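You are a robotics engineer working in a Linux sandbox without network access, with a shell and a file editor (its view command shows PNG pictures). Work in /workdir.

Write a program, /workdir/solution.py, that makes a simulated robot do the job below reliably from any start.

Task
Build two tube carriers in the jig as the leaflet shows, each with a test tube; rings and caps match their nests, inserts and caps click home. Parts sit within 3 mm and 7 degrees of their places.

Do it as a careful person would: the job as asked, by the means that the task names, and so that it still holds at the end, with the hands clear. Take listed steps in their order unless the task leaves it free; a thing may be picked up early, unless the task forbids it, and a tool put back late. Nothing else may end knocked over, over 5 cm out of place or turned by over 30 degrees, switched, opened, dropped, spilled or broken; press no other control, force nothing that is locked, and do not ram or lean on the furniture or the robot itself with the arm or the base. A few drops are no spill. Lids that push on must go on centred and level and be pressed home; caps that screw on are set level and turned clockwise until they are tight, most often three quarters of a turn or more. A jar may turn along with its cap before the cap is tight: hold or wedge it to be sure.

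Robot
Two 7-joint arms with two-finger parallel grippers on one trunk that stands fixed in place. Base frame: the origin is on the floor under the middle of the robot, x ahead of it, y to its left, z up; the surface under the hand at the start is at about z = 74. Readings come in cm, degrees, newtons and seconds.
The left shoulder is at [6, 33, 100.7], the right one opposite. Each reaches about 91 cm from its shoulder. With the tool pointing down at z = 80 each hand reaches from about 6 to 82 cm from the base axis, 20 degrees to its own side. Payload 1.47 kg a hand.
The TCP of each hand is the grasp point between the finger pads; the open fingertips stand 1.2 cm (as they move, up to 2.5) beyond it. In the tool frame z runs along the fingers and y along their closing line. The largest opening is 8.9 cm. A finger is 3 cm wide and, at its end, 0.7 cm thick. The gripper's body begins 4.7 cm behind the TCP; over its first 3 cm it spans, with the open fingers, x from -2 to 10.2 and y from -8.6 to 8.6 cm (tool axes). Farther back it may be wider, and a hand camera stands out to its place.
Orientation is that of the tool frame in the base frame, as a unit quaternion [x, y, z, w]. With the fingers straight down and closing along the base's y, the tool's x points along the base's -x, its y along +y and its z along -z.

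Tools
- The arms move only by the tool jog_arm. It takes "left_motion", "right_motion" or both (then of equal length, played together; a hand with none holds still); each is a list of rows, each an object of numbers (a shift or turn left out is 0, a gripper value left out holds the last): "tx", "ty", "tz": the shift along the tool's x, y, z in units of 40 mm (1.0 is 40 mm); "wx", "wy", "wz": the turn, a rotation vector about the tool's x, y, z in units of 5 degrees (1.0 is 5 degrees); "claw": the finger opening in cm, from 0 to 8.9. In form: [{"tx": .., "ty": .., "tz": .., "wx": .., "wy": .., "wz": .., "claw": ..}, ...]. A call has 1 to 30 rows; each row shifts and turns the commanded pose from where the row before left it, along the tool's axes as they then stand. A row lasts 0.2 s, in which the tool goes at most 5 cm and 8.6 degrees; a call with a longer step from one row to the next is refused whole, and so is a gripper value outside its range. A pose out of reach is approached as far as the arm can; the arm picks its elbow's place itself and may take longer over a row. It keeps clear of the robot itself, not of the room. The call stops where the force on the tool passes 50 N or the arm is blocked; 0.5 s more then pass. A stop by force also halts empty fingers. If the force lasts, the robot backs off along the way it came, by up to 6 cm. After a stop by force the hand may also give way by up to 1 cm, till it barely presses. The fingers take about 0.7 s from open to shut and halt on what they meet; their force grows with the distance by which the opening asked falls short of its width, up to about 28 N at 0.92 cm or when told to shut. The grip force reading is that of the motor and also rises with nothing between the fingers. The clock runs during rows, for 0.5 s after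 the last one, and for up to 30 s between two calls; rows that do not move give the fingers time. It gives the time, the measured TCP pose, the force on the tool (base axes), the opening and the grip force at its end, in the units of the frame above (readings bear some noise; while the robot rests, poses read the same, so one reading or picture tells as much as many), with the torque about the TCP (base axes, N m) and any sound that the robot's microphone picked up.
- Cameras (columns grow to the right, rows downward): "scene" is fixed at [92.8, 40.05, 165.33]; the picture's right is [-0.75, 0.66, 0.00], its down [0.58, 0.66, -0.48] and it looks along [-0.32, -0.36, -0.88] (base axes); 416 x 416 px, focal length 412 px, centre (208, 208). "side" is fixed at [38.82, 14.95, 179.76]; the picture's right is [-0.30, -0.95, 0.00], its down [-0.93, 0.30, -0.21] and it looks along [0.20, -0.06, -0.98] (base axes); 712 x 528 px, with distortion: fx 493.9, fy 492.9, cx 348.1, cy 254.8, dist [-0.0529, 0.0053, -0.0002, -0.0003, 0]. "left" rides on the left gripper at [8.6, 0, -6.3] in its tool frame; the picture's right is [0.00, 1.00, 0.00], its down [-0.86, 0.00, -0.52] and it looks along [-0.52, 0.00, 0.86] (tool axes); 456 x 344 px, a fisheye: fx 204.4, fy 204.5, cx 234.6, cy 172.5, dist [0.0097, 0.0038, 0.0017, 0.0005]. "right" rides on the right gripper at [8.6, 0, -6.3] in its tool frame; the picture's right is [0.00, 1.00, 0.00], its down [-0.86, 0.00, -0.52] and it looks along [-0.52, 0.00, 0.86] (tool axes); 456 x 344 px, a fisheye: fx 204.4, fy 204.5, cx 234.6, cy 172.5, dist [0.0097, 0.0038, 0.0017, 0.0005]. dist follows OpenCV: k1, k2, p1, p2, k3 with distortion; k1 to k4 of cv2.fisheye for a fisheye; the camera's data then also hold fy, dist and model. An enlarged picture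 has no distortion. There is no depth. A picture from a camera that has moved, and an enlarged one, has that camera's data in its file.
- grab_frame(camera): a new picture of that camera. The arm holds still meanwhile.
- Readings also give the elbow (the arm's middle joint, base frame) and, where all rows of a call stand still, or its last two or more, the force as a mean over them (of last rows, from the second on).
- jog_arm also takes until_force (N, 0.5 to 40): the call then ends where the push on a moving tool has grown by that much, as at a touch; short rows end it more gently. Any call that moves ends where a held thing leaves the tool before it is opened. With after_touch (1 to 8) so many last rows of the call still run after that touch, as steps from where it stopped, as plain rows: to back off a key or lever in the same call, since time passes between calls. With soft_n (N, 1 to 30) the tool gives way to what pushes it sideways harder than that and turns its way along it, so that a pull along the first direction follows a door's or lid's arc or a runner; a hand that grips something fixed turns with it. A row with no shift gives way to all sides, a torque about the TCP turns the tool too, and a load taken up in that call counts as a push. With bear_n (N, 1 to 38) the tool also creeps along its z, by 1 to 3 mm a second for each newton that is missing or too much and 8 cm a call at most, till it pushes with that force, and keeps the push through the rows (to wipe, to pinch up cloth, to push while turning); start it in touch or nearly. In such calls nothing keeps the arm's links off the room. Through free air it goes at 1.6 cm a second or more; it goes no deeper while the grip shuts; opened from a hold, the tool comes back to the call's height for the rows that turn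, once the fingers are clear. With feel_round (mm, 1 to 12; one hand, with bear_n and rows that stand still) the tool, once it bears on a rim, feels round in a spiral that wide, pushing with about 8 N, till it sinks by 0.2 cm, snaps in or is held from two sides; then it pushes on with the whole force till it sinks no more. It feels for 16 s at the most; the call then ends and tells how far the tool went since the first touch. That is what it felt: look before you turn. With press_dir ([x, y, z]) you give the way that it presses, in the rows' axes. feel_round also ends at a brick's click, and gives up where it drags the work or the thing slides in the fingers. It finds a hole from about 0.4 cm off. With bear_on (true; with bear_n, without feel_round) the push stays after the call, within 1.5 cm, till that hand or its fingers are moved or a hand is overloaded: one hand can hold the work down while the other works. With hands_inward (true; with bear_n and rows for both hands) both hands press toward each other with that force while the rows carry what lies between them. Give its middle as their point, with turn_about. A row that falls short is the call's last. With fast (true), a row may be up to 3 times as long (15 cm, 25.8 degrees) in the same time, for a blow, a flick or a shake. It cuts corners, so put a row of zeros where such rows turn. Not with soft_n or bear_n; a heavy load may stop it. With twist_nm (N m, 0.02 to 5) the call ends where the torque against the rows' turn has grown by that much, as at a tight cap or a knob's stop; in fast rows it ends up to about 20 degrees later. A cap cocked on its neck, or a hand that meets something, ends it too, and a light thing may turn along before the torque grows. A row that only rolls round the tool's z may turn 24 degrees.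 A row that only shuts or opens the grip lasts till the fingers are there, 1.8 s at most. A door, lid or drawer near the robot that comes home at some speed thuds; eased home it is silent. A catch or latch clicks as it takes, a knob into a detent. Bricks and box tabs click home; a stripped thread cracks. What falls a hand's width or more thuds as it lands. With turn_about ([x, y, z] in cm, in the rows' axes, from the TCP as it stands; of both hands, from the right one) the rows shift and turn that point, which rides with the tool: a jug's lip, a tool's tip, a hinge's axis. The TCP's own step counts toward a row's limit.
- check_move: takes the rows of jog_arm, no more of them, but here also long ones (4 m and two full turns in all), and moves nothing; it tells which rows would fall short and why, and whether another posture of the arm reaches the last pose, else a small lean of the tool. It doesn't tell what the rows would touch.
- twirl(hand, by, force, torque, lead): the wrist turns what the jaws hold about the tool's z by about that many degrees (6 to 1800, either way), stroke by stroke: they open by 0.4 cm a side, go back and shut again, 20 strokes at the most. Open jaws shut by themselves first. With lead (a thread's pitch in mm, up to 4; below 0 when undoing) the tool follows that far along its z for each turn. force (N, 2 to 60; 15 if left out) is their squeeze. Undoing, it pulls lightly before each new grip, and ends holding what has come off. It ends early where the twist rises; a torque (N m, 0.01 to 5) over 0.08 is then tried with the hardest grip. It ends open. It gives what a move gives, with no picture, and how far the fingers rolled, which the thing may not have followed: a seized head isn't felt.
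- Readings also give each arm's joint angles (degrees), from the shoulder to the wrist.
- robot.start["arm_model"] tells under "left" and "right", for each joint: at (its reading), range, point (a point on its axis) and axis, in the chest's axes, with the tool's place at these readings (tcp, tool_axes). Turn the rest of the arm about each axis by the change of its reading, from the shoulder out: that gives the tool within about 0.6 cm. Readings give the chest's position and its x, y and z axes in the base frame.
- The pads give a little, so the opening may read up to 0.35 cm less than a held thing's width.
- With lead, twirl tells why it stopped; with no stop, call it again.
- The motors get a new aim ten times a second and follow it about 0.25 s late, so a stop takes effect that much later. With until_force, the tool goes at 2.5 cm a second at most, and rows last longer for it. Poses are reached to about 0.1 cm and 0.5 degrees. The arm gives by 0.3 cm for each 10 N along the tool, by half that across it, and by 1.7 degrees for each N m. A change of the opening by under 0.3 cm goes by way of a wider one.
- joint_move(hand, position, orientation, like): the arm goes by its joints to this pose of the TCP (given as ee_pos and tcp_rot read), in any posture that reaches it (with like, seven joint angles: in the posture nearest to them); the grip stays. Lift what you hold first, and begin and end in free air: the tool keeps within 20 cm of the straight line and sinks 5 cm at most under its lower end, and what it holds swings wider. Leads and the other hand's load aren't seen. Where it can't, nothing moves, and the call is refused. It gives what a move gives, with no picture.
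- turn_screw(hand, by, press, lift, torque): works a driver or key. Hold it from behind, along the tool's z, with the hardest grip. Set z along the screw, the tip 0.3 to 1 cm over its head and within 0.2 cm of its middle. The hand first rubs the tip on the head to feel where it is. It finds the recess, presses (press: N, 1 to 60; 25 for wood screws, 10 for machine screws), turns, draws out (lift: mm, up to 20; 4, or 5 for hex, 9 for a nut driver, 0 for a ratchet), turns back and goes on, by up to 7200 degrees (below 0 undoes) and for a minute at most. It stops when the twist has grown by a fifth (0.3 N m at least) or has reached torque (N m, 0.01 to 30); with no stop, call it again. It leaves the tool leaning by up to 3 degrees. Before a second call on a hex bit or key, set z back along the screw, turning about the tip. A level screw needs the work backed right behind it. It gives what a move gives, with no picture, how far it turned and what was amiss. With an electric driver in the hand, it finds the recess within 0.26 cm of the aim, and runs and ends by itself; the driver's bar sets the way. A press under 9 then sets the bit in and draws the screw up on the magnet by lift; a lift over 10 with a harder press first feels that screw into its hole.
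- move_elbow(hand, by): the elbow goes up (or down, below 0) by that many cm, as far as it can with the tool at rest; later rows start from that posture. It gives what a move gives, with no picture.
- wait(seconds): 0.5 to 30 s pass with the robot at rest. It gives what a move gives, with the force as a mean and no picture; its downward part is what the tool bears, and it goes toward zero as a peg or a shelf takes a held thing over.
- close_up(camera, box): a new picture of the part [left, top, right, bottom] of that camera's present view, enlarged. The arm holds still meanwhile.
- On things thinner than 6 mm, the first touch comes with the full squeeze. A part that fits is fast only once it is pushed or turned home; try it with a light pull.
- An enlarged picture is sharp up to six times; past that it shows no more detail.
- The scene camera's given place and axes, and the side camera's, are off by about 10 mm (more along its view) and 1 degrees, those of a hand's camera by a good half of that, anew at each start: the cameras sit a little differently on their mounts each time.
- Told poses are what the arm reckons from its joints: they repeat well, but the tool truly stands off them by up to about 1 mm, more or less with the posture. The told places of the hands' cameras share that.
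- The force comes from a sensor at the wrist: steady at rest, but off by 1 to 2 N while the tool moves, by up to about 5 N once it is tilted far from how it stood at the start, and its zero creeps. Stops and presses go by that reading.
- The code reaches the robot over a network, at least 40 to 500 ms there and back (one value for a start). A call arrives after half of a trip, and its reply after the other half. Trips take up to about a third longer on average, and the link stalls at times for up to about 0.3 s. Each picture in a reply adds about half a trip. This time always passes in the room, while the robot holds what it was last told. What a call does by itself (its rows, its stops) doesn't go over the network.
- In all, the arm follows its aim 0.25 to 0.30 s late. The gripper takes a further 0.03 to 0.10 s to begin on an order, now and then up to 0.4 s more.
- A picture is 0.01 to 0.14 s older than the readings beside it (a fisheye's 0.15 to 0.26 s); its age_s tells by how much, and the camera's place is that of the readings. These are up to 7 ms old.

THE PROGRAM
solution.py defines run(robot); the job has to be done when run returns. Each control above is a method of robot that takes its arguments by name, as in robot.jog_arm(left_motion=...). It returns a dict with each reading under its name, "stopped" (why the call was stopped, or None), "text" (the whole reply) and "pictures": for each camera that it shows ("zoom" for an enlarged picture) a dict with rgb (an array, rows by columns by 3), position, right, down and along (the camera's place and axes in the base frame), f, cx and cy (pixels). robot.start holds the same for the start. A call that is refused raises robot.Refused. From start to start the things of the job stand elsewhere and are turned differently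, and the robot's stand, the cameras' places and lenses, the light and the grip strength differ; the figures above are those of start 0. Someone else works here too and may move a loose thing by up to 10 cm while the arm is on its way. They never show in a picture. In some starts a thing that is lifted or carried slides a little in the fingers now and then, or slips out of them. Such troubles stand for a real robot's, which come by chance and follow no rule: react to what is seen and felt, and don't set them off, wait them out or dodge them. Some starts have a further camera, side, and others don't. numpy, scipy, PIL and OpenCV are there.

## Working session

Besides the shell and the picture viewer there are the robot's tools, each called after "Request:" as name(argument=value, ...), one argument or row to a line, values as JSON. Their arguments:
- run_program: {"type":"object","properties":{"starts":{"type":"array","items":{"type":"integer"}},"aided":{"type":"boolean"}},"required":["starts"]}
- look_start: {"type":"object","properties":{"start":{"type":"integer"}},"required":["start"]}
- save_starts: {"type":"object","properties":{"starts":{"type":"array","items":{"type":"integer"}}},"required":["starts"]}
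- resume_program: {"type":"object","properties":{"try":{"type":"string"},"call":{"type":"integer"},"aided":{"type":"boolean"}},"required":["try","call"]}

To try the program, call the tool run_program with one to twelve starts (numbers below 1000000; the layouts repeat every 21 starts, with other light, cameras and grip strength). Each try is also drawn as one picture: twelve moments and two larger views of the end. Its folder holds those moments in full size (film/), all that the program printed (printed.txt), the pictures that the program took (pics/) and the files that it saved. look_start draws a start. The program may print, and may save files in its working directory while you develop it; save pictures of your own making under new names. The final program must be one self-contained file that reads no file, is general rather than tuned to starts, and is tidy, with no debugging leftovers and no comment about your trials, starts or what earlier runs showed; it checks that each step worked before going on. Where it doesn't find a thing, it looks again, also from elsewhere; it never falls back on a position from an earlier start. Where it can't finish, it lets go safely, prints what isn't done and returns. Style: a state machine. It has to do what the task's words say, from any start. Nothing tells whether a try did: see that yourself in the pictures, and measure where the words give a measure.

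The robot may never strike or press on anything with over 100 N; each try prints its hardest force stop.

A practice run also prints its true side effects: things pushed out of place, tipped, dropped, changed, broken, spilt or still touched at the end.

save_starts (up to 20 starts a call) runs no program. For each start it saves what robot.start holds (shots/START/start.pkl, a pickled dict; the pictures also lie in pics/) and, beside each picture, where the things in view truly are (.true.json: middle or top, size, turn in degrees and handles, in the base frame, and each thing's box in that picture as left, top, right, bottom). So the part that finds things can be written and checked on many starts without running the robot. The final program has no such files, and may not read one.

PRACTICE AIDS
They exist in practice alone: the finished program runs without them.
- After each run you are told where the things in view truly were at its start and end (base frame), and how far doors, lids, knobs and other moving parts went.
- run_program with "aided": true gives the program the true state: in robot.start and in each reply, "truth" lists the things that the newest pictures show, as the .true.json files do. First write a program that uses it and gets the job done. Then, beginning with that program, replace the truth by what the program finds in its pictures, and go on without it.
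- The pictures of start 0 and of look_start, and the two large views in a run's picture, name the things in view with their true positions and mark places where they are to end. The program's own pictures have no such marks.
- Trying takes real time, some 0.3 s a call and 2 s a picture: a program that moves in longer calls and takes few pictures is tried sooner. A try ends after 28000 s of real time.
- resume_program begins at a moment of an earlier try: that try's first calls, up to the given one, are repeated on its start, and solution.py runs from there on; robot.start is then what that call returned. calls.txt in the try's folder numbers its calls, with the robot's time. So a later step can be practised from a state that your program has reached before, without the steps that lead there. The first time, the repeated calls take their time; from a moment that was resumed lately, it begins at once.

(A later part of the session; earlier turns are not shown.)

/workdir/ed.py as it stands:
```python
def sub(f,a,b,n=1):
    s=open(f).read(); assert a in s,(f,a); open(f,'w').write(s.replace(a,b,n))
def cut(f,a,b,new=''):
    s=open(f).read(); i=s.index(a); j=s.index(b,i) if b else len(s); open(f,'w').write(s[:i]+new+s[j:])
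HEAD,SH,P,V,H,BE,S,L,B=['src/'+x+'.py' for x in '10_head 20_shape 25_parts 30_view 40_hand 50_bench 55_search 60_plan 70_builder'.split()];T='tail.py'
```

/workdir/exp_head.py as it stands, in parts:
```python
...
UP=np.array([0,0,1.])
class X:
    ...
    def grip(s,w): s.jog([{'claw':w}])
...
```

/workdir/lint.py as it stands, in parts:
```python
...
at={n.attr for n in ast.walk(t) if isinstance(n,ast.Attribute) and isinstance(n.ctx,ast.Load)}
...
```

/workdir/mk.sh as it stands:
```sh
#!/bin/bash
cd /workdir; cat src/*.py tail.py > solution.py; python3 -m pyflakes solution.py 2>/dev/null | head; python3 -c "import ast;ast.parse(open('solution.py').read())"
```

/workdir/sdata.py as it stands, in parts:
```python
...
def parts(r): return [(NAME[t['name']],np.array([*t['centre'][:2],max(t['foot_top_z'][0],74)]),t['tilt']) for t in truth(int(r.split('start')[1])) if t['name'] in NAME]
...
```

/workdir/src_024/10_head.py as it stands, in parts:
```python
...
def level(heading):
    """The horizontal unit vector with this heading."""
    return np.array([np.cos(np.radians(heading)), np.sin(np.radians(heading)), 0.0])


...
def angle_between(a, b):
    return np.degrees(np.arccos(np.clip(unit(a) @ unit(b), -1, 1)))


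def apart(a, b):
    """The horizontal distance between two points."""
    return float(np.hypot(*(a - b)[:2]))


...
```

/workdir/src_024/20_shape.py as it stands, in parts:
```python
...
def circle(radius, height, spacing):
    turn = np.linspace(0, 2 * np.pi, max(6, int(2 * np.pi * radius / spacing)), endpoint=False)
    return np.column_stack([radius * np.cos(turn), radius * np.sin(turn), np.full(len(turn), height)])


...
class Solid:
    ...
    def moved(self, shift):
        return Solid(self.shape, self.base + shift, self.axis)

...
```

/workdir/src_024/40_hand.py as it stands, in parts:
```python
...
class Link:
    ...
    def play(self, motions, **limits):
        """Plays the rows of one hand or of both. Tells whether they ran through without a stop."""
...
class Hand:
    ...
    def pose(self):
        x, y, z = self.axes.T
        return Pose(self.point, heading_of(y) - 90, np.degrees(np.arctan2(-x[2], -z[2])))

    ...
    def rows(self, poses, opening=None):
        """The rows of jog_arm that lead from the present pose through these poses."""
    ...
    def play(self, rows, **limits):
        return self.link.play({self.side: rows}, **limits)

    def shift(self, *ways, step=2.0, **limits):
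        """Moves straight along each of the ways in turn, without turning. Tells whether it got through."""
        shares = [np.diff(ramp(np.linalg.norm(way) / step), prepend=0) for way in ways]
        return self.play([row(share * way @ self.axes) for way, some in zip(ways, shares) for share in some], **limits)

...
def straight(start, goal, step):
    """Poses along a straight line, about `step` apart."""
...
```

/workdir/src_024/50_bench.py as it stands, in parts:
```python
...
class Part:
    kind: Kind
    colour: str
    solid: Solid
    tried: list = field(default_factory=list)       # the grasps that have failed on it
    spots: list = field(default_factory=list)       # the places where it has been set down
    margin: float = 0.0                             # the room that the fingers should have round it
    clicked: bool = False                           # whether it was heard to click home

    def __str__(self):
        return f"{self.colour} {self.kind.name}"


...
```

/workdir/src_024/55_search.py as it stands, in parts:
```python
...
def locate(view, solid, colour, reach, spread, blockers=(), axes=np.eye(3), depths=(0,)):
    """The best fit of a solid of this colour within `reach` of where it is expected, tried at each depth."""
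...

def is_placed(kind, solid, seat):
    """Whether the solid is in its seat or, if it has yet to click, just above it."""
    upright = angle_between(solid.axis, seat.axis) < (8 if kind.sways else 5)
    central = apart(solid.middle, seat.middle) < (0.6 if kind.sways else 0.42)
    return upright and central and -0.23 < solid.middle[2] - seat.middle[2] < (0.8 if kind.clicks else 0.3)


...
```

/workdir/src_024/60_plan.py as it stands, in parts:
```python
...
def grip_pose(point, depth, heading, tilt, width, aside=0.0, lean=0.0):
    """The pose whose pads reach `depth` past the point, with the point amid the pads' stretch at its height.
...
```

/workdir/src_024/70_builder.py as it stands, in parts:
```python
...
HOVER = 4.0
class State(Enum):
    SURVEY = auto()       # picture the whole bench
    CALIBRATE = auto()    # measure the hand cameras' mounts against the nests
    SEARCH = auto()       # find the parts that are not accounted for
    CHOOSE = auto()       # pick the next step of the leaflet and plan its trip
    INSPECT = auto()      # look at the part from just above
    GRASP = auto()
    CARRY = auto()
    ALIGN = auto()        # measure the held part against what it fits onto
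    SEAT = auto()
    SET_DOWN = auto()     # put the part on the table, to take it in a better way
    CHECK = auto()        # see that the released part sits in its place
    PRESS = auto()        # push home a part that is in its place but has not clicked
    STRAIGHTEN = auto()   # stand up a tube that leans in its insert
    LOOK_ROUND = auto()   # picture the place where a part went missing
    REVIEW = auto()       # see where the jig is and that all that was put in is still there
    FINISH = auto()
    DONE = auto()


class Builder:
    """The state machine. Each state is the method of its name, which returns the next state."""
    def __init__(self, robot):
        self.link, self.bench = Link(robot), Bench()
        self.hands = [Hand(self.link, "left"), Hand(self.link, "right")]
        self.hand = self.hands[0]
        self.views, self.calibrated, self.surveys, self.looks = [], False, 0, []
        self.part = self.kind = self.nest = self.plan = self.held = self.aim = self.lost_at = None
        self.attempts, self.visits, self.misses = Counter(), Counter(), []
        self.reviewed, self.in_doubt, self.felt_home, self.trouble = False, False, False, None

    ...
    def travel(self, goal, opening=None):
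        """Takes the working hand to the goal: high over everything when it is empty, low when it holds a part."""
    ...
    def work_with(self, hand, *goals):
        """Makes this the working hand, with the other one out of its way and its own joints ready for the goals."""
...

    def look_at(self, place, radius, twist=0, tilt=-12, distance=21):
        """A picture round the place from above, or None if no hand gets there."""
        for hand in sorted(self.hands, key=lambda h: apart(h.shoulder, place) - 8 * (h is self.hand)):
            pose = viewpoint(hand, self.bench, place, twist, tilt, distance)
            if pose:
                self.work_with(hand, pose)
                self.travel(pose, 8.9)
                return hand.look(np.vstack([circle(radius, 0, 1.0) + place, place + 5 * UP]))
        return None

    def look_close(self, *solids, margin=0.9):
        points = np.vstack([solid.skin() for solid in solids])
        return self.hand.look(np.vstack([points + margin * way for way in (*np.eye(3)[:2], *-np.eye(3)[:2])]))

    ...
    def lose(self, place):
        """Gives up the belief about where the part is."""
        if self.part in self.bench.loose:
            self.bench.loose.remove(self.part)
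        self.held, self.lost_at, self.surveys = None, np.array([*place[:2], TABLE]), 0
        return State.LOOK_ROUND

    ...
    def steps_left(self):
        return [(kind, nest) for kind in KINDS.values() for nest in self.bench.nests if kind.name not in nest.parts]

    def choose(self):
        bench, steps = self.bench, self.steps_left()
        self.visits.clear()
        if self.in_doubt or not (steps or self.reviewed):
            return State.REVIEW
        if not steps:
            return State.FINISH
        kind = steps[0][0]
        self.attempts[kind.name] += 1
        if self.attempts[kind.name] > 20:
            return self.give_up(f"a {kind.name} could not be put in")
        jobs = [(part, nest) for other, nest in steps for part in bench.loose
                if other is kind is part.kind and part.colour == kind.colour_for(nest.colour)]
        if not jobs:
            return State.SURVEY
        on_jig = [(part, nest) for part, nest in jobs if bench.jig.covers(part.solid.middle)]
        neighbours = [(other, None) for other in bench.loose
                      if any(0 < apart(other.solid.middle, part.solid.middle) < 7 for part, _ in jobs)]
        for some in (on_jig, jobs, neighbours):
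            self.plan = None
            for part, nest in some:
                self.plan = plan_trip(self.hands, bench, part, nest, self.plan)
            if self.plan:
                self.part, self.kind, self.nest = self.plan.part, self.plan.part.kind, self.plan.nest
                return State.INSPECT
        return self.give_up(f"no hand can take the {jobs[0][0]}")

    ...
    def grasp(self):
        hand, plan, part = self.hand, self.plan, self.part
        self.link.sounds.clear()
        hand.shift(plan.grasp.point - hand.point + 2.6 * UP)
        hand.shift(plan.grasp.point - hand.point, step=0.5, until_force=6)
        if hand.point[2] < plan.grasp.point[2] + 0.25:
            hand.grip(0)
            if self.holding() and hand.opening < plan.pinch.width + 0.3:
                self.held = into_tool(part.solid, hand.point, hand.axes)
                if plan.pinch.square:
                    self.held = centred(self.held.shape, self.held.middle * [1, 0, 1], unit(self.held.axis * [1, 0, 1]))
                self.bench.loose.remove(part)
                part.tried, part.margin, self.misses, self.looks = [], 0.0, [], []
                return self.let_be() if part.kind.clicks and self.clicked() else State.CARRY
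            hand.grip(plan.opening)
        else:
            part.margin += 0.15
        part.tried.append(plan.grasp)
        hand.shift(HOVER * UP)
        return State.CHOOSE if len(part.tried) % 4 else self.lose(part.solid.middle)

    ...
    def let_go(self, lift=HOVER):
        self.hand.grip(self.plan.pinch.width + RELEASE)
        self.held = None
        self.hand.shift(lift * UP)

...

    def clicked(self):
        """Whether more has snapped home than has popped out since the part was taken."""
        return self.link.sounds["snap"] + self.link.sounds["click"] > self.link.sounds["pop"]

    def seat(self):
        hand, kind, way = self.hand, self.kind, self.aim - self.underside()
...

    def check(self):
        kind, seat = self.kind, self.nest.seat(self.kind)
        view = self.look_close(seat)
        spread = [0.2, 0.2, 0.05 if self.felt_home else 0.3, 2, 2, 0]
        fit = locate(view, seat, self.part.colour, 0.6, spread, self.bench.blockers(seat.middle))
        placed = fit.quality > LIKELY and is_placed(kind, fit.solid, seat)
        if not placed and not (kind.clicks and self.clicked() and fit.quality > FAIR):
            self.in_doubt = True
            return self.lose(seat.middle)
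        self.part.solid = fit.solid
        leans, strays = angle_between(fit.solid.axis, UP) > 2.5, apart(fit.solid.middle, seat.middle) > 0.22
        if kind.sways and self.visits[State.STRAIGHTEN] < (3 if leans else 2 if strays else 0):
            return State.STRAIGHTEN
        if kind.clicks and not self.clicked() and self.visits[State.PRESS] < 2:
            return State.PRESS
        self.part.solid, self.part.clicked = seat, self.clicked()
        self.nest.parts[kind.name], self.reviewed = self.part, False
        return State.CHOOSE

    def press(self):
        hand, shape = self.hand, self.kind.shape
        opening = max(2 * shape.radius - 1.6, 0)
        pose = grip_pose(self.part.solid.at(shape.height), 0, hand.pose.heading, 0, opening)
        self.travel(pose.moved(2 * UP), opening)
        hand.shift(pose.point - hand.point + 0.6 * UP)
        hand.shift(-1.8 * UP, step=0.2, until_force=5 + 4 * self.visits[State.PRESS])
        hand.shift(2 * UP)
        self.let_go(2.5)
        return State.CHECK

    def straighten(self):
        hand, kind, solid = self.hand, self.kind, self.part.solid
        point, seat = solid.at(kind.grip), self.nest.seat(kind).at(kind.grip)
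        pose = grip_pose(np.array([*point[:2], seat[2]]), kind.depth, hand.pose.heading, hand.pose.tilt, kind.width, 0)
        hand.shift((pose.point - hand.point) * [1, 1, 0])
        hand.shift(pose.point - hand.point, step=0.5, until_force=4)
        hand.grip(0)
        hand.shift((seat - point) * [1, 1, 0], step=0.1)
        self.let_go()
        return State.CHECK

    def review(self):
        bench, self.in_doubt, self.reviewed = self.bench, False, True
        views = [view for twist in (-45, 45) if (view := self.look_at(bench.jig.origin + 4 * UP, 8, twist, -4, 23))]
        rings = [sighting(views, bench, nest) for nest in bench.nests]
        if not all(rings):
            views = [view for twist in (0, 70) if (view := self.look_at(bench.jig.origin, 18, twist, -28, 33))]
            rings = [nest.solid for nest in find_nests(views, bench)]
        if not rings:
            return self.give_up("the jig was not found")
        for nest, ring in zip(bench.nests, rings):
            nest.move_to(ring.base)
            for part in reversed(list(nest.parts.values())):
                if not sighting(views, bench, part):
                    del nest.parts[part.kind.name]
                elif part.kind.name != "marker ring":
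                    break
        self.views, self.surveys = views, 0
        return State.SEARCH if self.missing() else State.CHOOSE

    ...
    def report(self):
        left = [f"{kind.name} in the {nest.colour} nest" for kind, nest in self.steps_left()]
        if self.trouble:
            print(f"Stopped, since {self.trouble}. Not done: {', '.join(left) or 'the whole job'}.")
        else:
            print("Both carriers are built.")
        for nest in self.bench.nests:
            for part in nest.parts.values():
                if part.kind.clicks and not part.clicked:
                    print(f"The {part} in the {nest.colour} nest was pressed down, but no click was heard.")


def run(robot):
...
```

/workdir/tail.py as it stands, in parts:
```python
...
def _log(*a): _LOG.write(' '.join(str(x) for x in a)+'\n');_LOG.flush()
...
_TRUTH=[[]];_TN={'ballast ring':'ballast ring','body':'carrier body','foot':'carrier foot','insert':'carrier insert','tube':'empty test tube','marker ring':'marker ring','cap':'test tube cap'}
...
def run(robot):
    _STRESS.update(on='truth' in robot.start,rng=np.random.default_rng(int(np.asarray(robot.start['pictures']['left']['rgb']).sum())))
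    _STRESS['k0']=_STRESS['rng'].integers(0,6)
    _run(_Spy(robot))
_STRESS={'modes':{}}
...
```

```bash
cd /workdir; cat ed.py; cp -r src src_025; cat > e1.py <<'E'
from ed import *
sub(BE,'''    clicked: bool = False                           # whether it was heard to click home

    def __str__(self):
        return f"{self.colour} {self.kind.name}"
''','''    sounds: Counter = field(default_factory=Counter)     # what has been heard since it was last taken
    askew: bool = False                             # whether it was last seen to lean out of its place

    def __str__(self):
        return f"{self.colour} {self.kind.name}"

    @property
    def clicked(self):
        """Whether it has snapped home more often than it has popped out."""
        return self.sounds["snap"] + self.sounds["click"] > self.sounds["pop"]
''')
sub(S,'''def is_placed(kind, solid, seat):''','''def upright_seat(view, bench, nest, kind, solid):
    """The seat of a part that sways, right over the middle of the insert as this same view shows that."""
    insert, seat = nest.parts["insert"], nest.seat(kind)
    blockers = [solid, *bench.blockers(seat.middle, insert)]
    fit = locate(view, insert.solid, insert.colour, 0.45, [0.2, 0.2, 0.02, 0.2, 0.2, 0], blockers)
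    return seat.moved((fit.solid.middle - insert.solid.middle) * [1, 1, 0] * (fit.quality > LIKELY))


def is_askew(views, bench, nest, cap):
    """Whether the views have the cap on the whole too far from the middle of its carrier."""
    blockers, ways = bench.blockers(cap.solid.middle, cap), []
    for view in views:
        fit = locate(view, cap.solid, cap.colour, 0.7, [0.3, 0.3, 0.03, 3, 3, 0], blockers)
        if fit.quality > LIKELY and fit.in_view > 0.6:
            ways.append(fit.solid.middle - upright_seat(view, bench, nest, cap.kind, fit.solid).middle)
    return bool(ways) and np.hypot(*np.mean(ways, axis=0)[:2]) > 0.24


def is_placed(kind, solid, seat):''')
sub(B,'''    STRAIGHTEN = auto()   # stand up a tube that leans in its insert
''','''    STRAIGHTEN = auto()   # stand up a tube that leans in its insert
    REVISIT = auto()      # go back to a cap that the review found askew
''')
sub(B,'''        self.attempts, self.visits, self.misses = Counter(), Counter(), []
''','''        self.attempts, self.visits, self.misses, self.last_plans = Counter(), Counter(), [], {}
''')
sub(B,'''    def look_at(self, place, radius, twist=0, tilt=-12, distance=21):
        """A picture round the place from above, or None if no hand gets there."""''','''    def look_at(self, place, radius, twist=0, tilt=-12, distance=21, also=()):
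        """A picture from above, round the place and `also` these points, or None if no hand gets there."""''')
sub(B,'''place + 5 * UP]))''','''place + 5 * UP, *also]))''')
sub(B,'''        if not steps:
            return State.FINISH
''','''        if not steps:
            return State.REVISIT
''')
sub(B,'''        self.link.sounds.clear()
''','''        self.link.sounds = part.sounds = Counter()
''')
sub(B,'''part.kind.clicks and self.clicked() else''','''part.kind.clicks and part.clicked else''')
sub(B,'''    def clicked(self):
        """Whether more has snapped home than has popped out since the part was taken."""
        return self.link.sounds["snap"] + self.link.sounds["click"] > self.link.sounds["pop"]

''','')
cut(B,'''    def check(self):''','''    def press(self):''','''    def check(self):
        part, kind, nest, seat = self.part, self.kind, self.nest, self.nest.seat(self.kind)
        view = self.look_close(seat, *[nest.parts["insert"].solid] * kind.sways)
        spread = [0.2, 0.2, 0.05 if self.felt_home else 0.3, 2, 2, 0]
        fit = locate(view, seat, part.colour, 0.6, spread, self.bench.blockers(seat.middle))
        placed = fit.quality > LIKELY and is_placed(kind, fit.solid, seat)
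        if not placed and not (kind.clicks and part.clicked and fit.quality > FAIR):
            self.in_doubt = True
            return self.lose(seat.middle)
        part.solid = fit.solid
        if kind.sways and self.visits[State.STRAIGHTEN] < 3:
            self.aim = upright_seat(view, self.bench, nest, kind, fit.solid).at(kind.grip)
            if angle_between(fit.solid.axis, UP) > 2.5 or apart(fit.solid.middle, self.aim) > 0.18:
                return State.STRAIGHTEN
        if kind.clicks and not part.clicked and self.visits[State.PRESS] < 2:
            return State.PRESS
        part.solid, nest.parts[kind.name], self.last_plans[nest], self.reviewed = seat, part, self.plan, False
        return State.CHOOSE

''')
cut(B,'''    def straighten(self):''','''    def review(self):''','''    def straighten(self):
        """The shutting pads right the part along their closing line, and a swing of the wrist across it."""
        hand, kind, solid = self.hand, self.kind, self.part.solid
        heading, tilt, side = hand.pose.heading, hand.pose.tilt, level(hand.pose.heading + 90)
        point, lean = np.array([*solid.at(kind.grip)[:2], self.aim[2]]), 90 - angle_between(solid.axis, level(heading))
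        leaning = grip_pose(point, kind.depth, heading, tilt - lean, kind.width, lean=lean)
        hand.play(hand.rows(straight(hand.pose, leaning.moved((hand.point - leaning.point) * UP), 2.0)))
        if hand.shift(leaning.point - hand.point, step=0.5, until_force=4):
            hand.shift((self.aim - point) @ side * side, step=0.2)
            hand.grip(0)
            hand.play(hand.rows(straight(hand.pose, grip_pose(self.aim, kind.depth, heading, tilt, kind.width), 0.15)))
        self.let_go()
        return State.CHECK

    def revisit(self):
        nests = [nest for nest in self.bench.nests if nest.parts["cap"].askew and self.attempts[nest] < 2]
        if not nests:
            return State.FINISH
        self.nest, self.plan = nests[0], self.last_plans[nests[0]]
        self.attempts[self.nest] += 1
        over = self.plan.put.moved((self.nest.solid.base - self.plan.place) * [1, 1, 0] + HOVER * UP)
        self.work_with(self.plan.hand, over)
        if not self.travel(over, self.plan.pinch.width + RELEASE):
            return State.REVISIT
        self.part = self.nest.parts.pop("cap")
        self.kind, self.link.sounds, self.felt_home = self.part.kind, self.part.sounds, True
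        return State.CHECK

''')
sub(B,'''        views = [view for twist in (-45, 45) if (view := self.look_at(bench.jig.origin + 4 * UP, 8, twist, -4, 23))]
''','''        middle, tops = bench.jig.origin + 4 * UP, [circle(1.6, 0, 1.0) + nest.solid.at(10.5) for nest in bench.nests]
        views = [view for twist in (-45, 45) if (view := self.look_at(middle, 8, twist, -4, 23, tops))]
''')
sub(B,'''                elif part.kind.name != "marker ring":
                    break
''','''                elif part.kind.name != "marker ring":
                    part.askew = part.kind.name == "cap" and is_askew(views, bench, nest, part)
                    break
''')
sub(B,'''        else:
            print("Both carriers are built.")
        for nest in self.bench.nests:
            for part in nest.parts.values():
                if part.kind.clicks and not part.clicked:
                    print(f"The {part} in the {nest.colour} nest was pressed down, but no click was heard.")
''','''        else:
            print("All parts are in the jig." if flaws else "Both carriers are built.")
        for flaw in flaws:
            print(flaw)
''')
sub(B,'''        left = [f"{kind.name} in the {nest.colour} nest" for kind, nest in self.steps_left()]
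''','''        left = [f"{kind.name} in the {nest.colour} nest" for kind, nest in self.steps_left()]
        flaws = [f"The {part} in the {nest.colour} nest {flaw}."
                 for nest in self.bench.nests for part in nest.parts.values()
                 for flaw, there in (("was not heard to click home", part.kind.clicks and not part.clicked),
                                     ("stands askew", part.askew)) if there]
''')
E
python3 e1.py; sed -i 's/self\.clicked()/self.part.clicked/g' src/70_builder.py; grep -n "clicked" src/*.py tail.py | cut -c1-170; grep -n "def circle" -A5 src/*.py; cat lint.py | head -30
```

```text
def sub(f,a,b,n=1):
    s=open(f).read(); assert a in s,(f,a); open(f,'w').write(s.replace(a,b,n))
def cut(f,a,b,new=''):
    s=open(f).read(); i=s.index(a); j=s.index(b,i) if b else len(s); open(f,'w').write(s[:i]+new+s[j:])
HEAD,SH,P,V,H,BE,S,L,B=['src/'+x+'.py' for x in '10_head 20_shape 25_parts 30_view 40_hand 50_bench 55_search 60_plan 70_builder'.split()];T='tail.py'
src/50_bench.py:18:    def clicked(self):
src/70_builder.py:23:    PRESS = auto()        # push home a part that is in its place but has not clicked
src/70_builder.py:303:                return self.let_be() if part.kind.clicks and part.clicked else State.CARRY
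src/70_builder.py:318:        """Leaves a part that has slipped out or clicked unbidden. Over its nest it may be in its place."""
src/70_builder.py:408:        if self.holding() and kind.play < self.gap() < 0.35 and not self.part.clicked:
src/70_builder.py:410:        if self.holding() and kind.play < self.gap() < kind.entry + 0.25 and not self.part.clicked:
src/70_builder.py:415:        self.felt_home = self.part.clicked or self.gap() < kind.play + 0.1
src/70_builder.py:431:        if not placed and not (kind.clicks and part.clicked and fit.quality > FAIR):
src/70_builder.py:439:        if kind.clicks and not part.clicked and self.visits[State.PRESS] < 2:
src/70_builder.py:518:                 for flaw, there in (("was not heard to click home", part.kind.clicks and not part.clicked),
src/20_shape.py:3:def circle(radius, height, spacing):
src/20_shape.py-4-    turn = np.linspace(0, 2 * np.pi, max(6, int(2 * np.pi * radius / spacing)), endpoint=False)
src/20_shape.py-5-    return np.column_stack([radius * np.cos(turn), radius * np.sin(turn), np.full(len(turn), height)])
src/20_shape.py-6-
src/20_shape.py-7-
src/20_shape.py-8-class Shape:
import ast,re,glob,collections
src=''.join(open(f).read() for f in sorted(glob.glob('src/*.py')));t=ast.parse(src)
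words=collections.Counter(re.findall(r'[A-Za-z_]\w*',src))
for n in ast.walk(t):
    names=[]
    if isinstance(n,(ast.FunctionDef,ast.ClassDef)): names=[n.name]
    elif isinstance(n,(ast.Import,ast.ImportFrom)): names=[a.asname or a.name for a in n.names]
    elif isinstance(n,ast.Name) and isinstance(n.ctx,ast.Store): names=[n.id]
    elif isinstance(n,ast.Attribute) and isinstance(n.ctx,ast.Store): names=[n.attr]
    for x in names:
        if words[x]<2 and not x.startswith('_'): print('once',x,n.lineno)
for f in ast.walk(t):
    if isinstance(f,ast.FunctionDef):
        st={n.id for n in ast.walk(f) if isinstance(n,ast.Name) and isinstance(n.ctx,ast.Store)}|{a.arg for a in f.args.args}
        ld={n.id for n in ast.walk(f) if isinstance(n,ast.Name) and isinstance(n.ctx,ast.Load)}
        for x in st-ld-{'_','self'}: print('unused',f.name,x)
at={n.attr for n in ast.walk(t) if isinstance(n,ast.Attribute) and isinstance(n.ctx,ast.Load)}
print('attrs never read',{n.attr for n in ast.walk(t) if isinstance(n,ast.Attribute) and isinstance(n.ctx,ast.Store)}-at)
L=src.split('\n');print(len(L),'lines; over 120:',sum(len(l)>120 for l in L),'max',max(map(len,L)))
```

```bash
cd /workdir; cat > e2.py <<'E'
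from ed import *
sub(BE,'''    tried: list = field(default_factory=list)       # the grasps that have failed on it
    spots: list = field(default_factory=list)       # the places where it has been set down
    margin: float = 0.0                             # the room that the fingers should have round it
    sounds: Counter = field(default_factory=Counter)     # what has been heard since it was last taken
    askew: bool = False                             # whether it was last seen to lean out of its place
''','''    tried: list = field(default_factory=list)           # the grasps that have failed on it
    spots: list = field(default_factory=list)           # the places where it has been set down
    sounds: Counter = field(default_factory=Counter)    # what has been heard since it was last taken
    margin: float = 0.0                                 # the room that the fingers should have round it
    askew: bool = False                                 # whether the last review saw it lean out of its place
''')
sub(T,"_STRESS.update(on='truth' in robot.start,","_STRESS.update(on='truth' in robot.start and _DROPS,lean='truth' in robot.start and not _DROPS,")
open(T,'a').write('''
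_DROPS=False
def _tell(b,tag):
    if not _STRESS['lean']: return
    b.link.robot.grab_frame(camera='scene');n=b.nest.solid.base
    _log('  TRUTH',tag,' | '.join(f"{t['name'].split()[-1]} {t['centre'][:2]} t{t.get('tilt')}" for t in _TRUTH[0] if apart(np.array(t['centre'],float),n)<1.5 and t['name'].split()[-1] in('foot','insert','tube','cap')))
def _lean(b):
    h,k=b.hand,b.kind;rng=_STRESS['rng'];top=h.pose;pose=grip_pose(b.nest.seat(k).at(k.grip),k.depth,top.heading,top.tilt,k.width)
    h.shift((pose.point-h.point)*[1,1,0]);h.shift(pose.point-h.point,step=.5,until_force=4);h.grip(0)
    az=rng.uniform(-180,180);turn=np.cross(UP,level(top.heading+az))*np.radians(rng.uniform(3.5,6));pivot=b.nest.solid.at(4.3)
    r=Rotation.from_rotvec(turn);way=pivot+r.apply(h.point-pivot)-h.point
    h.play([row(way/5@h.axes,turn/5@h.axes)]*5);b.let_go();h.play(h.rows([top]))
    _log('  STRESS lean az',round(az),round(np.degrees(np.linalg.norm(turn)),1))
_chk=Builder.check
def _c(self):
    key=(self.kind.name,self.nest.colour);m=_STRESS['modes']
    if _STRESS['lean'] and self.kind.sways and key not in m: m[key]=1;_lean(self)
    if self.kind.sways:_tell(self,'before check')
    r=_chk(self)
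    if _STRESS['lean'] and self.kind.name=='cap' and r is State.CHOOSE and m[key]==1 and _STRESS['rng'].random()<.6: m[key]=2;_lean(self);_tell(self,'left')
    return r
Builder.check=_c
''')
E
python3 e2.py; python3 lint.py; ./mk.sh
```

```text
once survey 1762
once look_round 1889
once choose 1899
once inspect 1926
once carry 1983
once set_down 2020
once align 2033
once check 2085
once press 2104
once straighten 2115
once revisit 2129
once finish 2164
attrs never read set()
2192 lines; over 120: 0 max 120
```

Request:
run_program(
  starts=[1009,63,64,66],
  aided=true,
)

```text
start 1009: the program ran to its end; ended at 140 s after 44 calls; force stops 0; side effects: none; picture: runs/029_start1009/film.png
truly, at the start (base frame, cm): carrier jig middle [50.2, 11.4, 75.0], turned 2.0 degrees; carrier foot middle [59.6, 28.6, 75.3], turned -156.0 degrees; ballast ring middle [43.0, 2.7, 74.4], turned -160.0 degrees; carrier body middle [69.9, 54.7, 75.8], turned 69.0 degrees; marker ring middle [64.2, -21.8, 74.9], turned 11.0 degrees; empty test tube middle [65.7, -2.9, 77.8], turned 176.0 degrees; carrier foot middle [68.3, 32.9, 75.3], turned 165.0 degrees; ballast ring middle [87.0, 38.5, 74.4], turned 143.0 degrees; carrier body middle [66.1, 47.7, 75.8], turned -19.0 degrees; marker ring middle [71.0, -36.4, 74.5], turned 35.0 degrees; empty test tube middle [72.3, 0.7, 77.8], turned 8.0 degrees; carrier insert middle [57.0, -18.5, 76.2], turned -171.0 degrees; test tube cap middle [43.8, -2.9, 74.8], turned 18.0 degrees; carrier insert middle [81.0, -23.2, 75.8], turned -164.0 degrees; test tube cap middle [51.7, -31.5, 74.8], turned 169.0 degrees; ring and tube tray middle [62.5, -15.5, 75.4], turned -90.0 degrees
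truly, at the end (base frame, cm): carrier jig middle [50.2, 11.4, 75.0], turned 2.0 degrees; carrier foot middle [54.2, 11.8, 76.5], turned -174.0 degrees; ballast ring middle [43.0, 2.7, 74.4], turned -160.0 degrees; carrier body middle [69.9, 54.7, 75.8], turned 69.0 degrees; marker ring middle [64.2, -21.8, 74.9], turned 11.0 degrees; empty test tube middle [65.7, -2.9, 77.8], turned 176.0 degrees; carrier foot middle [68.3, 32.9, 75.3], turned 165.0 degrees; ballast ring middle [87.0, 38.5, 74.4], turned 143.0 degrees; carrier body middle [66.1, 47.7, 75.8], turned -19.0 degrees; marker ring middle [71.0, -36.4, 74.5], turned 35.0 degrees; empty test tube middle [72.3, 0.7, 77.8], turned 8.0 degrees; carrier insert middle [57.0, -18.5, 76.2], turned -171.0 degrees; test tube cap middle [43.8, -2.9, 74.8], turned 18.0 degrees; carrier insert middle [81.0, -23.2, 75.8], turned -164.0 degrees; test tube cap middle [51.7, -31.5, 74.8], turned 169.0 degrees; carrier parts tray middle [62.5, 29.5, 74.5], turned -90.0 degrees
Stopped, since CHECK failed with KeyError('insert'). Not done: foot in the yellow nest, foot in the blue nest, ballast ring in the yellow nest, ballast ring in the blue nest, body in the yellow nest, body in the blue nest, marker ring in the yellow nest, marker ring in the blue nest, insert in the yellow nest, insert in the blue nest, tube in the yellow nest, tube in the blue nest, cap in the yellow nest, cap in the blue nest.

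start 63: the program ran to its end; ended at 156 s after 46 calls; force stops 0; side effects: none; picture: runs/029_start63/film.png
truly, at the start (base frame, cm): carrier jig middle [67.5, 2.0, 75.0], turned -90.0 degrees; carrier foot middle [62.3, 32.7, 75.3], turned -180.0 degrees; ballast ring middle [89.6, 29.2, 74.4], turned -130.0 degrees; carrier body middle [76.3, -1.2, 75.8], turned -107.0 degrees; marker ring middle [47.2, -22.2, 74.5], turned 130.0 degrees; empty test tube middle [67.2, -15.4, 78.2], turned 46.0 degrees; carrier foot middle [73.9, 25.1, 75.3], turned 32.0 degrees; ballast ring middle [78.1, 38.0, 74.4], turned 129.0 degrees; carrier body middle [50.2, 6.9, 75.8], turned -86.0 degrees; marker ring middle [47.4, 14.5, 74.5], turned 24.0 degrees; empty test tube middle [77.8, -26.0, 77.8], turned -105.0 degrees; carrier insert middle [65.2, -37.0, 75.8], turned -108.0 degrees; test tube cap middle [62.8, -21.1, 75.2], turned 91.0 degrees; carrier insert middle [56.8, -27.1, 75.8], turned -130.0 degrees; test tube cap middle [72.7, -8.7, 74.8], turned 156.0 degrees; carrier parts tray middle [67.5, 24.5, 74.5], turned -90.0 degrees
truly, at the end (base frame, cm): carrier jig middle [67.5, 2.0, 75.0], turned -90.0 degrees; carrier foot middle [62.3, 32.7, 75.3], turned -180.0 degrees; ballast ring middle [89.6, 29.2, 74.4], turned -130.0 degrees; carrier body middle [76.3, -1.2, 75.8], turned -107.0 degrees; marker ring middle [47.2, -22.2, 74.5], turned 130.0 degrees; empty test tube middle [67.2, -15.4, 78.2], turned 46.0 degrees; carrier foot middle [67.7, 6.0, 76.5], turned 5.0 degrees; ballast ring middle [78.1, 38.0, 74.4], turned 129.0 degrees; carrier body middle [50.2, 6.9, 75.8], turned -86.0 degrees; marker ring middle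 [47.4, 14.5, 74.5], turned 24.0 degrees; empty test tube middle [77.8, -26.0, 77.8], turned -105.0 degrees; carrier insert middle [65.2, -37.0, 75.8], turned -108.0 degrees; test tube cap middle [62.8, -21.1, 75.2], turned 91.0 degrees; carrier insert middle [56.8, -27.1, 75.8], turned -130.0 degrees; test tube cap middle [72.7, -8.7, 74.8], turned 156.0 degrees; carrier parts tray middle [67.5, 24.5, 74.5], turned -90.0 degrees
Stopped, since CHECK failed with KeyError('insert'). Not done: foot in the yellow nest, foot in the blue nest, ballast ring in the yellow nest, ballast ring in the blue nest, body in the yellow nest, body in the blue nest, marker ring in the yellow nest, marker ring in the blue nest, insert in the yellow nest, insert in the blue nest, tube in the yellow nest, tube in the blue nest, cap in the yellow nest, cap in the blue nest.

start 64: the program ran to its end; ended at 175 s after 54 calls; force stops 0; side effects: none; picture: runs/029_start64/film.png
truly, at the start (base frame, cm): carrier jig middle [50.2, 11.4, 75.0], turned 2.0 degrees; carrier foot middle [59.6, 28.6, 75.3], turned -156.0 degrees; ballast ring middle [43.0, 2.7, 74.4], turned -160.0 degrees; carrier body middle [69.9, 54.7, 75.8], turned 69.0 degrees; marker ring middle [64.2, -21.8, 74.9], turned 11.0 degrees; empty test tube middle [65.7, -2.9, 77.8], turned 176.0 degrees; carrier foot middle [68.3, 32.9, 75.3], turned 165.0 degrees; ballast ring middle [87.0, 38.5, 74.4], turned 143.0 degrees; carrier body middle [66.1, 47.7, 75.8], turned -19.0 degrees; marker ring middle [71.0, -36.4, 74.5], turned 35.0 degrees; empty test tube middle [72.3, 0.7, 77.8], turned 8.0 degrees; carrier insert middle [57.0, -18.5, 76.2], turned -171.0 degrees; test tube cap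 middle [43.8, -2.9, 74.8], turned 18.0 degrees; carrier insert middle [81.0, -23.2, 75.8], turned -164.0 degrees; test tube cap middle [51.7, -31.5, 74.8], turned 169.0 degrees; carrier parts tray middle [62.5, 29.5, 74.5], turned -90.0 degrees
truly, at the end (base frame, cm): carrier jig middle [50.2, 11.4, 75.0], turned 2.0 degrees; carrier foot middle [63.2, 36.3, 75.3], turned -160.0 degrees; ballast ring middle [43.0, 2.7, 74.4], turned -160.0 degrees; carrier body middle [69.9, 54.7, 75.8], turned 69.0 degrees; marker ring middle [64.2, -21.8, 74.9], turned 11.0 degrees; empty test tube middle [65.7, -2.9, 77.8], turned 176.0 degrees; carrier foot middle [54.2, 11.7, 76.5], turned 142.0 degrees; ballast ring middle [87.0, 38.5, 74.4], turned 143.0 degrees; carrier body middle [66.1, 47.7, 75.8], turned -19.0 degrees; marker ring middle [71.0, -36.4, 74.5], turned 35.0 degrees; empty test tube middle [72.3, 0.7, 77.8], turned 8.0 degrees; carrier insert middle [57.0, -18.5, 76.2], turned -171.0 degrees; test tube cap middle [43.8, -2.9, 74.8], turned 18.0 degrees; carrier insert middle [81.0, -23.2, 75.8], turned -164.0 degrees; test tube cap middle [51.7, -31.5, 74.8], turned 169.0 degrees; carrier parts tray middle [62.5, 29.5, 74.5], turned -90.0 degrees
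Stopped, since CHECK failed with KeyError('insert'). Not done: foot in the yellow nest, foot in the blue nest, ballast ring in the yellow nest, ballast ring in the blue nest, body in the yellow nest, body in the blue nest, marker ring in the yellow nest, marker ring in the blue nest, insert in the yellow nest, insert in the blue nest, tube in the yellow nest, tube in the blue nest, cap in the yellow nest, cap in the blue nest.

start 66: the program ran to its end; ended at 191 s after 48 calls; force stops 0; side effects: none; picture: runs/029_start66/film.png
truly, at the start (base frame, cm): carrier jig middle [57.5, 2.0, 75.0], turned -90.0 degrees; carrier foot middle [63.9, 24.2, 75.3], turned -152.0 degrees; ballast ring middle [65.3, 50.6, 74.4], turned -63.0 degrees; carrier body middle [44.1, 29.4, 75.8], turned -48.0 degrees; marker ring middle [47.0, -6.7, 74.5], turned -20.0 degrees; empty test tube middle [44.1, 6.0, 77.8], turned -25.0 degrees; carrier foot middle [50.9, 23.3, 75.3], turned 91.0 degrees; ballast ring middle [72.7, 28.9, 74.4], turned 35.0 degrees; carrier body middle [67.1, 9.1, 75.8], turned 15.0 degrees; marker ring middle [37.5, 11.9, 74.5], turned -151.0 degrees; empty test tube middle [65.0, -9.4, 77.8], turned -126.0 degrees; carrier insert middle [59.7, -25.2, 76.2], turned -166.0 degrees; test tube cap middle [42.1, 0.3, 74.8], turned -152.0 degrees; carrier insert middle [68.6, -22.5, 75.8], turned 172.0 degrees; test tube cap middle [46.4, -24.3, 74.8], turned 36.0 degrees; carrier parts tray middle [57.5, 24.5, 74.5], turned -90.0 degrees
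truly, at the end (base frame, cm): carrier jig middle [57.5, 2.0, 75.0], turned -90.0 degrees; carrier foot middle [57.7, -2.0, 76.5], turned 174.0 degrees; ballast ring middle [65.3, 50.6, 74.4], turned -63.0 degrees; carrier body middle [44.1, 29.4, 75.8], turned -48.0 degrees; marker ring middle [47.0, -6.7, 74.5], turned -20.0 degrees; empty test tube middle [44.1, 6.0, 77.8], turned -25.0 degrees; carrier foot middle [50.9, 23.3, 75.3], turned 91.0 degrees; ballast ring middle [72.7, 28.9, 74.4], turned 35.0 degrees; carrier body middle [67.1, 9.1, 75.8], turned 15.0 degrees; marker ring middle [37.5, 11.9, 74.5], turned -151.0 degrees; empty test tube middle [65.0, -9.4, 77.8], turned -126.0 degrees; carrier insert middle [59.7, -25.2, 76.2], turned -166.0 degrees; test tube cap middle [42.1, 0.3, 74.8], turned -152.0 degrees; carrier insert middle [68.6, -22.5, 75.8], turned 172.0 degrees; test tube cap middle [46.4, -24.3, 74.8], turned 36.0 degrees; carrier parts tray middle [57.5, 24.5, 74.5], turned -90.0 degrees
Stopped, since CHECK failed with KeyError('insert'). Not done: foot in the yellow nest, foot in the blue nest, ballast ring in the yellow nest, ballast ring in the blue nest, body in the yellow nest, body in the blue nest, marker ring in the yellow nest, marker ring in the blue nest, insert in the yellow nest, insert in the blue nest, tube in the yellow nest, tube in the blue nest, cap in the yellow nest, cap in the blue nest.
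```

```bash
cd /workdir; cat > e3.py <<'E'
from ed import *
sub(B,'''        view = self.look_close(seat, *[nest.parts["insert"].solid] * kind.sways)
''','''        view = self.look_close(seat, nest.parts["insert"].solid) if kind.sways else self.look_close(seat)
''')
E
python3 e3.py; ./mk.sh
```

```text
(no output)
```

Request:
run_program(
  starts=[1009,63,68,66],
  aided=true,
)

```text
start 1009: the program ran to its end; ended at 684 s after 314 calls; force stops 0; side effects: none; picture: runs/030_start1009/film.png
truly, at the start (base frame, cm): carrier jig middle [50.2, 11.4, 75.0], turned 2.0 degrees; carrier foot middle [59.6, 28.6, 75.3], turned -156.0 degrees; ballast ring middle [43.0, 2.7, 74.4], turned -160.0 degrees; carrier body middle [69.9, 54.7, 75.8], turned 69.0 degrees; marker ring middle [64.2, -21.8, 74.9], turned 11.0 degrees; empty test tube middle [65.7, -2.9, 77.8], turned 176.0 degrees; carrier foot middle [68.3, 32.9, 75.3], turned 165.0 degrees; ballast ring middle [87.0, 38.5, 74.4], turned 143.0 degrees; carrier body middle [66.1, 47.7, 75.8], turned -19.0 degrees; marker ring middle [71.0, -36.4, 74.5], turned 35.0 degrees; empty test tube middle [72.3, 0.7, 77.8], turned 8.0 degrees; carrier insert middle [57.0, -18.5, 76.2], turned -171.0 degrees; test tube cap middle [43.8, -2.9, 74.8], turned 18.0 degrees; carrier insert middle [81.0, -23.2, 75.8], turned -164.0 degrees; test tube cap middle [51.7, -31.5, 74.8], turned 169.0 degrees; ring and tube tray middle [62.5, -15.5, 75.4], turned -90.0 degrees
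truly, at the end (base frame, cm): carrier jig middle [50.2, 11.4, 75.0], turned 2.0 degrees; carrier foot middle [54.2, 11.7, 76.5], turned -177.0 degrees; ballast ring middle [54.1, 11.7, 77.0], turned -142.0 degrees; carrier body middle [46.3, 11.5, 78.4], turned 21.0 degrees; marker ring middle [46.3, 11.6, 77.1], turned 59.0 degrees; empty test tube middle [46.3, 11.4, 81.5], turned -179.0 degrees; carrier foot middle [46.2, 11.5, 76.5], turned 138.0 degrees; ballast ring middle [46.3, 11.5, 77.0], turned 110.0 degrees; carrier body middle [54.2, 11.8, 78.4], turned -60.0 degrees; marker ring middle [54.2, 11.7, 77.1], turned 79.0 degrees; empty test tube middle [54.2, 11.6, 81.5], turned 19.0 degrees; carrier insert middle [46.2, 11.5, 79.2], turned -97.0 degrees; test tube cap middle [46.3, 11.4, 85.0], turned 37.0 degrees; carrier insert middle [54.2, 11.7, 79.2], turned -130.0 degrees; test tube cap middle [54.2, 11.6, 85.0], turned -155.0 degrees; carrier parts tray middle [62.5, 29.5, 74.5], turned -90.0 degrees
Both carriers are built.

start 63: the program ran to its end; ended at 757 s after 308 calls; force stops 0; side effects: none; picture: runs/030_start63/film.png
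truly, at the start (base frame, cm): carrier jig middle [67.5, 2.0, 75.0], turned -90.0 degrees; carrier foot middle [62.3, 32.7, 75.3], turned -180.0 degrees; ballast ring middle [89.6, 29.2, 74.4], turned -130.0 degrees; carrier body middle [76.3, -1.2, 75.8], turned -107.0 degrees; marker ring middle [47.2, -22.2, 74.5], turned 130.0 degrees; empty test tube middle [67.2, -15.4, 78.2], turned 46.0 degrees; carrier foot middle [73.9, 25.1, 75.3], turned 32.0 degrees; ballast ring middle [78.1, 38.0, 74.4], turned 129.0 degrees; carrier body middle [50.2, 6.9, 75.8], turned -86.0 degrees; marker ring middle [47.4, 14.5, 74.5], turned 24.0 degrees; empty test tube middle [77.8, -26.0, 77.8], turned -105.0 degrees; carrier insert middle [65.2, -37.0, 75.8], turned -108.0 degrees; test tube cap middle [62.8, -21.1, 75.2], turned 91.0 degrees; carrier insert middle [56.8, -27.1, 75.8], turned -130.0 degrees; test tube cap middle [72.7, -8.7, 74.8], turned 156.0 degrees; carrier parts tray middle [67.5, 24.5, 74.5], turned -90.0 degrees
truly, at the end (base frame, cm): carrier jig middle [67.5, 2.0, 75.0], turned -90.0 degrees; carrier foot middle [67.7, 6.0, 76.5], turned -112.0 degrees; ballast ring middle [67.8, -2.0, 77.0], turned -158.0 degrees; carrier body middle [67.7, -2.0, 78.4], turned -123.0 degrees; marker ring middle [67.8, 6.0, 77.1], turned 161.0 degrees; empty test tube middle [67.9, 6.0, 81.5], turned 86.0 degrees; carrier foot middle [67.8, -2.0, 76.5], turned -1.0 degrees; ballast ring middle [67.8, 6.0, 77.0], turned 72.0 degrees; carrier body middle [67.7, 6.0, 78.4], turned -78.0 degrees; marker ring middle [67.7, -2.0, 77.1], turned 1.0 degrees; empty test tube middle [67.7, -1.9, 81.5], turned -84.0 degrees; carrier insert middle [67.8, -2.0, 79.2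], turned -79.0 degrees; test tube cap middle [67.9, 6.0, 85.0], turned 109.0 degrees; carrier insert middle [67.7, 6.0, 79.2], turned -104.0 degrees; test tube cap middle [67.7, -1.9, 85.0], turned 43.0 degrees; carrier parts tray middle [67.5, 24.5, 74.5], turned -90.0 degrees
Both carriers are built.

start 68: the program ran to its end; ended at 642 s after 324 calls; force stops 0; side effects: none; picture: runs/030_start68/film.png
truly, at the start (base frame, cm): carrier jig middle [67.5, 2.0, 75.0], turned -90.0 degrees; carrier foot middle [76.4, 22.3, 75.3], turned 43.0 degrees; ballast ring middle [44.3, 15.6, 74.4], turned -94.0 degrees; carrier body middle [70.5, 42.7, 75.8], turned 61.0 degrees; marker ring middle [47.7, 6.0, 74.5], turned -107.0 degrees; empty test tube middle [50.2, -13.4, 77.8], turned -176.0 degrees; carrier foot middle [51.9, 38.3, 74.9], turned -120.0 degrees; ballast ring middle [54.4, 26.2, 74.4], turned 149.0 degrees; carrier body middle [48.0, -1.4, 75.8], turned 63.0 degrees; marker ring middle [64.5, -13.7, 74.9], turned -90.0 degrees; empty test tube middle [68.4, -18.4, 78.2], turned 45.0 degrees; carrier insert middle [78.4, 7.8, 75.8], turned 115.0 degrees; test tube cap middle [53.0, -28.1, 74.8], turned 46.0 degrees; carrier insert middle [75.5, -0.1, 75.8], turned -62.0 degrees; test tube cap middle [53.2, 10.5, 74.8], turned -113.0 degrees; ring and tube tray middle [67.5, -20.5, 75.4], turned -90.0 degrees
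truly, at the end (base frame, cm): carrier jig middle [67.4, 2.0, 75.0], turned -91.0 degrees; carrier foot middle [67.6, -2.0, 76.5], turned -10.0 degrees; ballast ring middle [67.7, 5.9, 77.0], turned -95.0 degrees; carrier body middle [67.6, -1.9, 78.4], turned 18.0 degrees; marker ring middle [67.7, 6.0, 77.1], turned -78.0 degrees; empty test tube middle [67.5, 5.9, 81.5], turned -153.0 degrees; carrier foot middle [67.6, 6.0, 76.5], turned -150.0 degrees; ballast ring middle [67.6, -1.9, 77.0], turned 128.0 degrees; carrier body middle [67.6, 6.0, 78.4], turned 81.0 degrees; marker ring middle [67.6, -1.9, 77.1], turned -151.0 degrees; empty test tube middle [67.7, -1.9, 81.5], turned 47.0 degrees; carrier insert middle [67.6, -2.0, 79.2], turned 122.0 degrees; test tube cap middle [67.6, 5.9, 85.0], turned 71.0 degrees; carrier insert middle [67.6, 6.0, 79.2], turned -59.0 degrees; test tube cap middle [67.7, -1.9, 85.0], turned -129.0 degrees; ring and tube tray middle [67.5, -20.5, 75.4], turned -90.0 degrees
Both carriers are built.

start 66: the program ran to its end; ended at 739 s after 298 calls; force stops 0; side effects: none; picture: runs/030_start66/film.png
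truly, at the start (base frame, cm): carrier jig middle [57.5, 2.0, 75.0], turned -90.0 degrees; carrier foot middle [63.9, 24.2, 75.3], turned -152.0 degrees; ballast ring middle [65.3, 50.6, 74.4], turned -63.0 degrees; carrier body middle [44.1, 29.4, 75.8], turned -48.0 degrees; marker ring middle [47.0, -6.7, 74.5], turned -20.0 degrees; empty test tube middle [44.1, 6.0, 77.8], turned -25.0 degrees; carrier foot middle [50.9, 23.3, 75.3], turned 91.0 degrees; ballast ring middle [72.7, 28.9, 74.4], turned 35.0 degrees; carrier body middle [67.1, 9.1, 75.8], turned 15.0 degrees; marker ring middle [37.5, 11.9, 74.5], turned -151.0 degrees; empty test tube middle [65.0, -9.4, 77.8], turned -126.0 degrees; carrier insert middle [59.7, -25.2, 76.2], turned -166.0 degrees; test tube cap middle [42.1, 0.3, 74.8], turned -152.0 degrees; carrier insert middle [68.6, -22.5, 75.8], turned 172.0 degrees; test tube cap middle [46.4, -24.3, 74.8], turned 36.0 degrees; carrier parts tray middle [57.5, 24.5, 74.5], turned -90.0 degrees
truly, at the end (base frame, cm): carrier jig middle [57.5, 2.0, 75.0], turned -90.0 degrees; carrier foot middle [57.7, -2.0, 76.5], turned 172.0 degrees; ballast ring middle [57.7, -2.0, 77.0], turned -116.0 degrees; carrier body middle [57.7, 6.0, 78.4], turned -71.0 degrees; marker ring middle [57.8, 5.9, 77.1], turned 6.0 degrees; empty test tube middle [57.8, -1.9, 81.5], turned -29.0 degrees; carrier foot middle [57.7, 6.0, 76.5], turned 65.0 degrees; ballast ring middle [57.8, 6.0, 77.0], turned 19.0 degrees; carrier body middle [57.7, -2.0, 78.4], turned 21.0 degrees; marker ring middle [57.7, -2.0, 77.1], turned 164.0 degrees; empty test tube middle [57.8, 6.1, 81.5], turned -113.0 degrees; carrier insert middle [57.7, -2.0, 79.2], turned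 -95.0 degrees; test tube cap middle [57.8, 6.1, 85.0], turned -138.0 degrees; carrier insert middle [57.7, 6.0, 79.2], turned -141.0 degrees; test tube cap middle [57.8, -1.9, 85.0], turned 64.0 degrees; carrier parts tray middle [57.5, 24.5, 74.5], turned -90.0 degrees
Both carriers are built.
```

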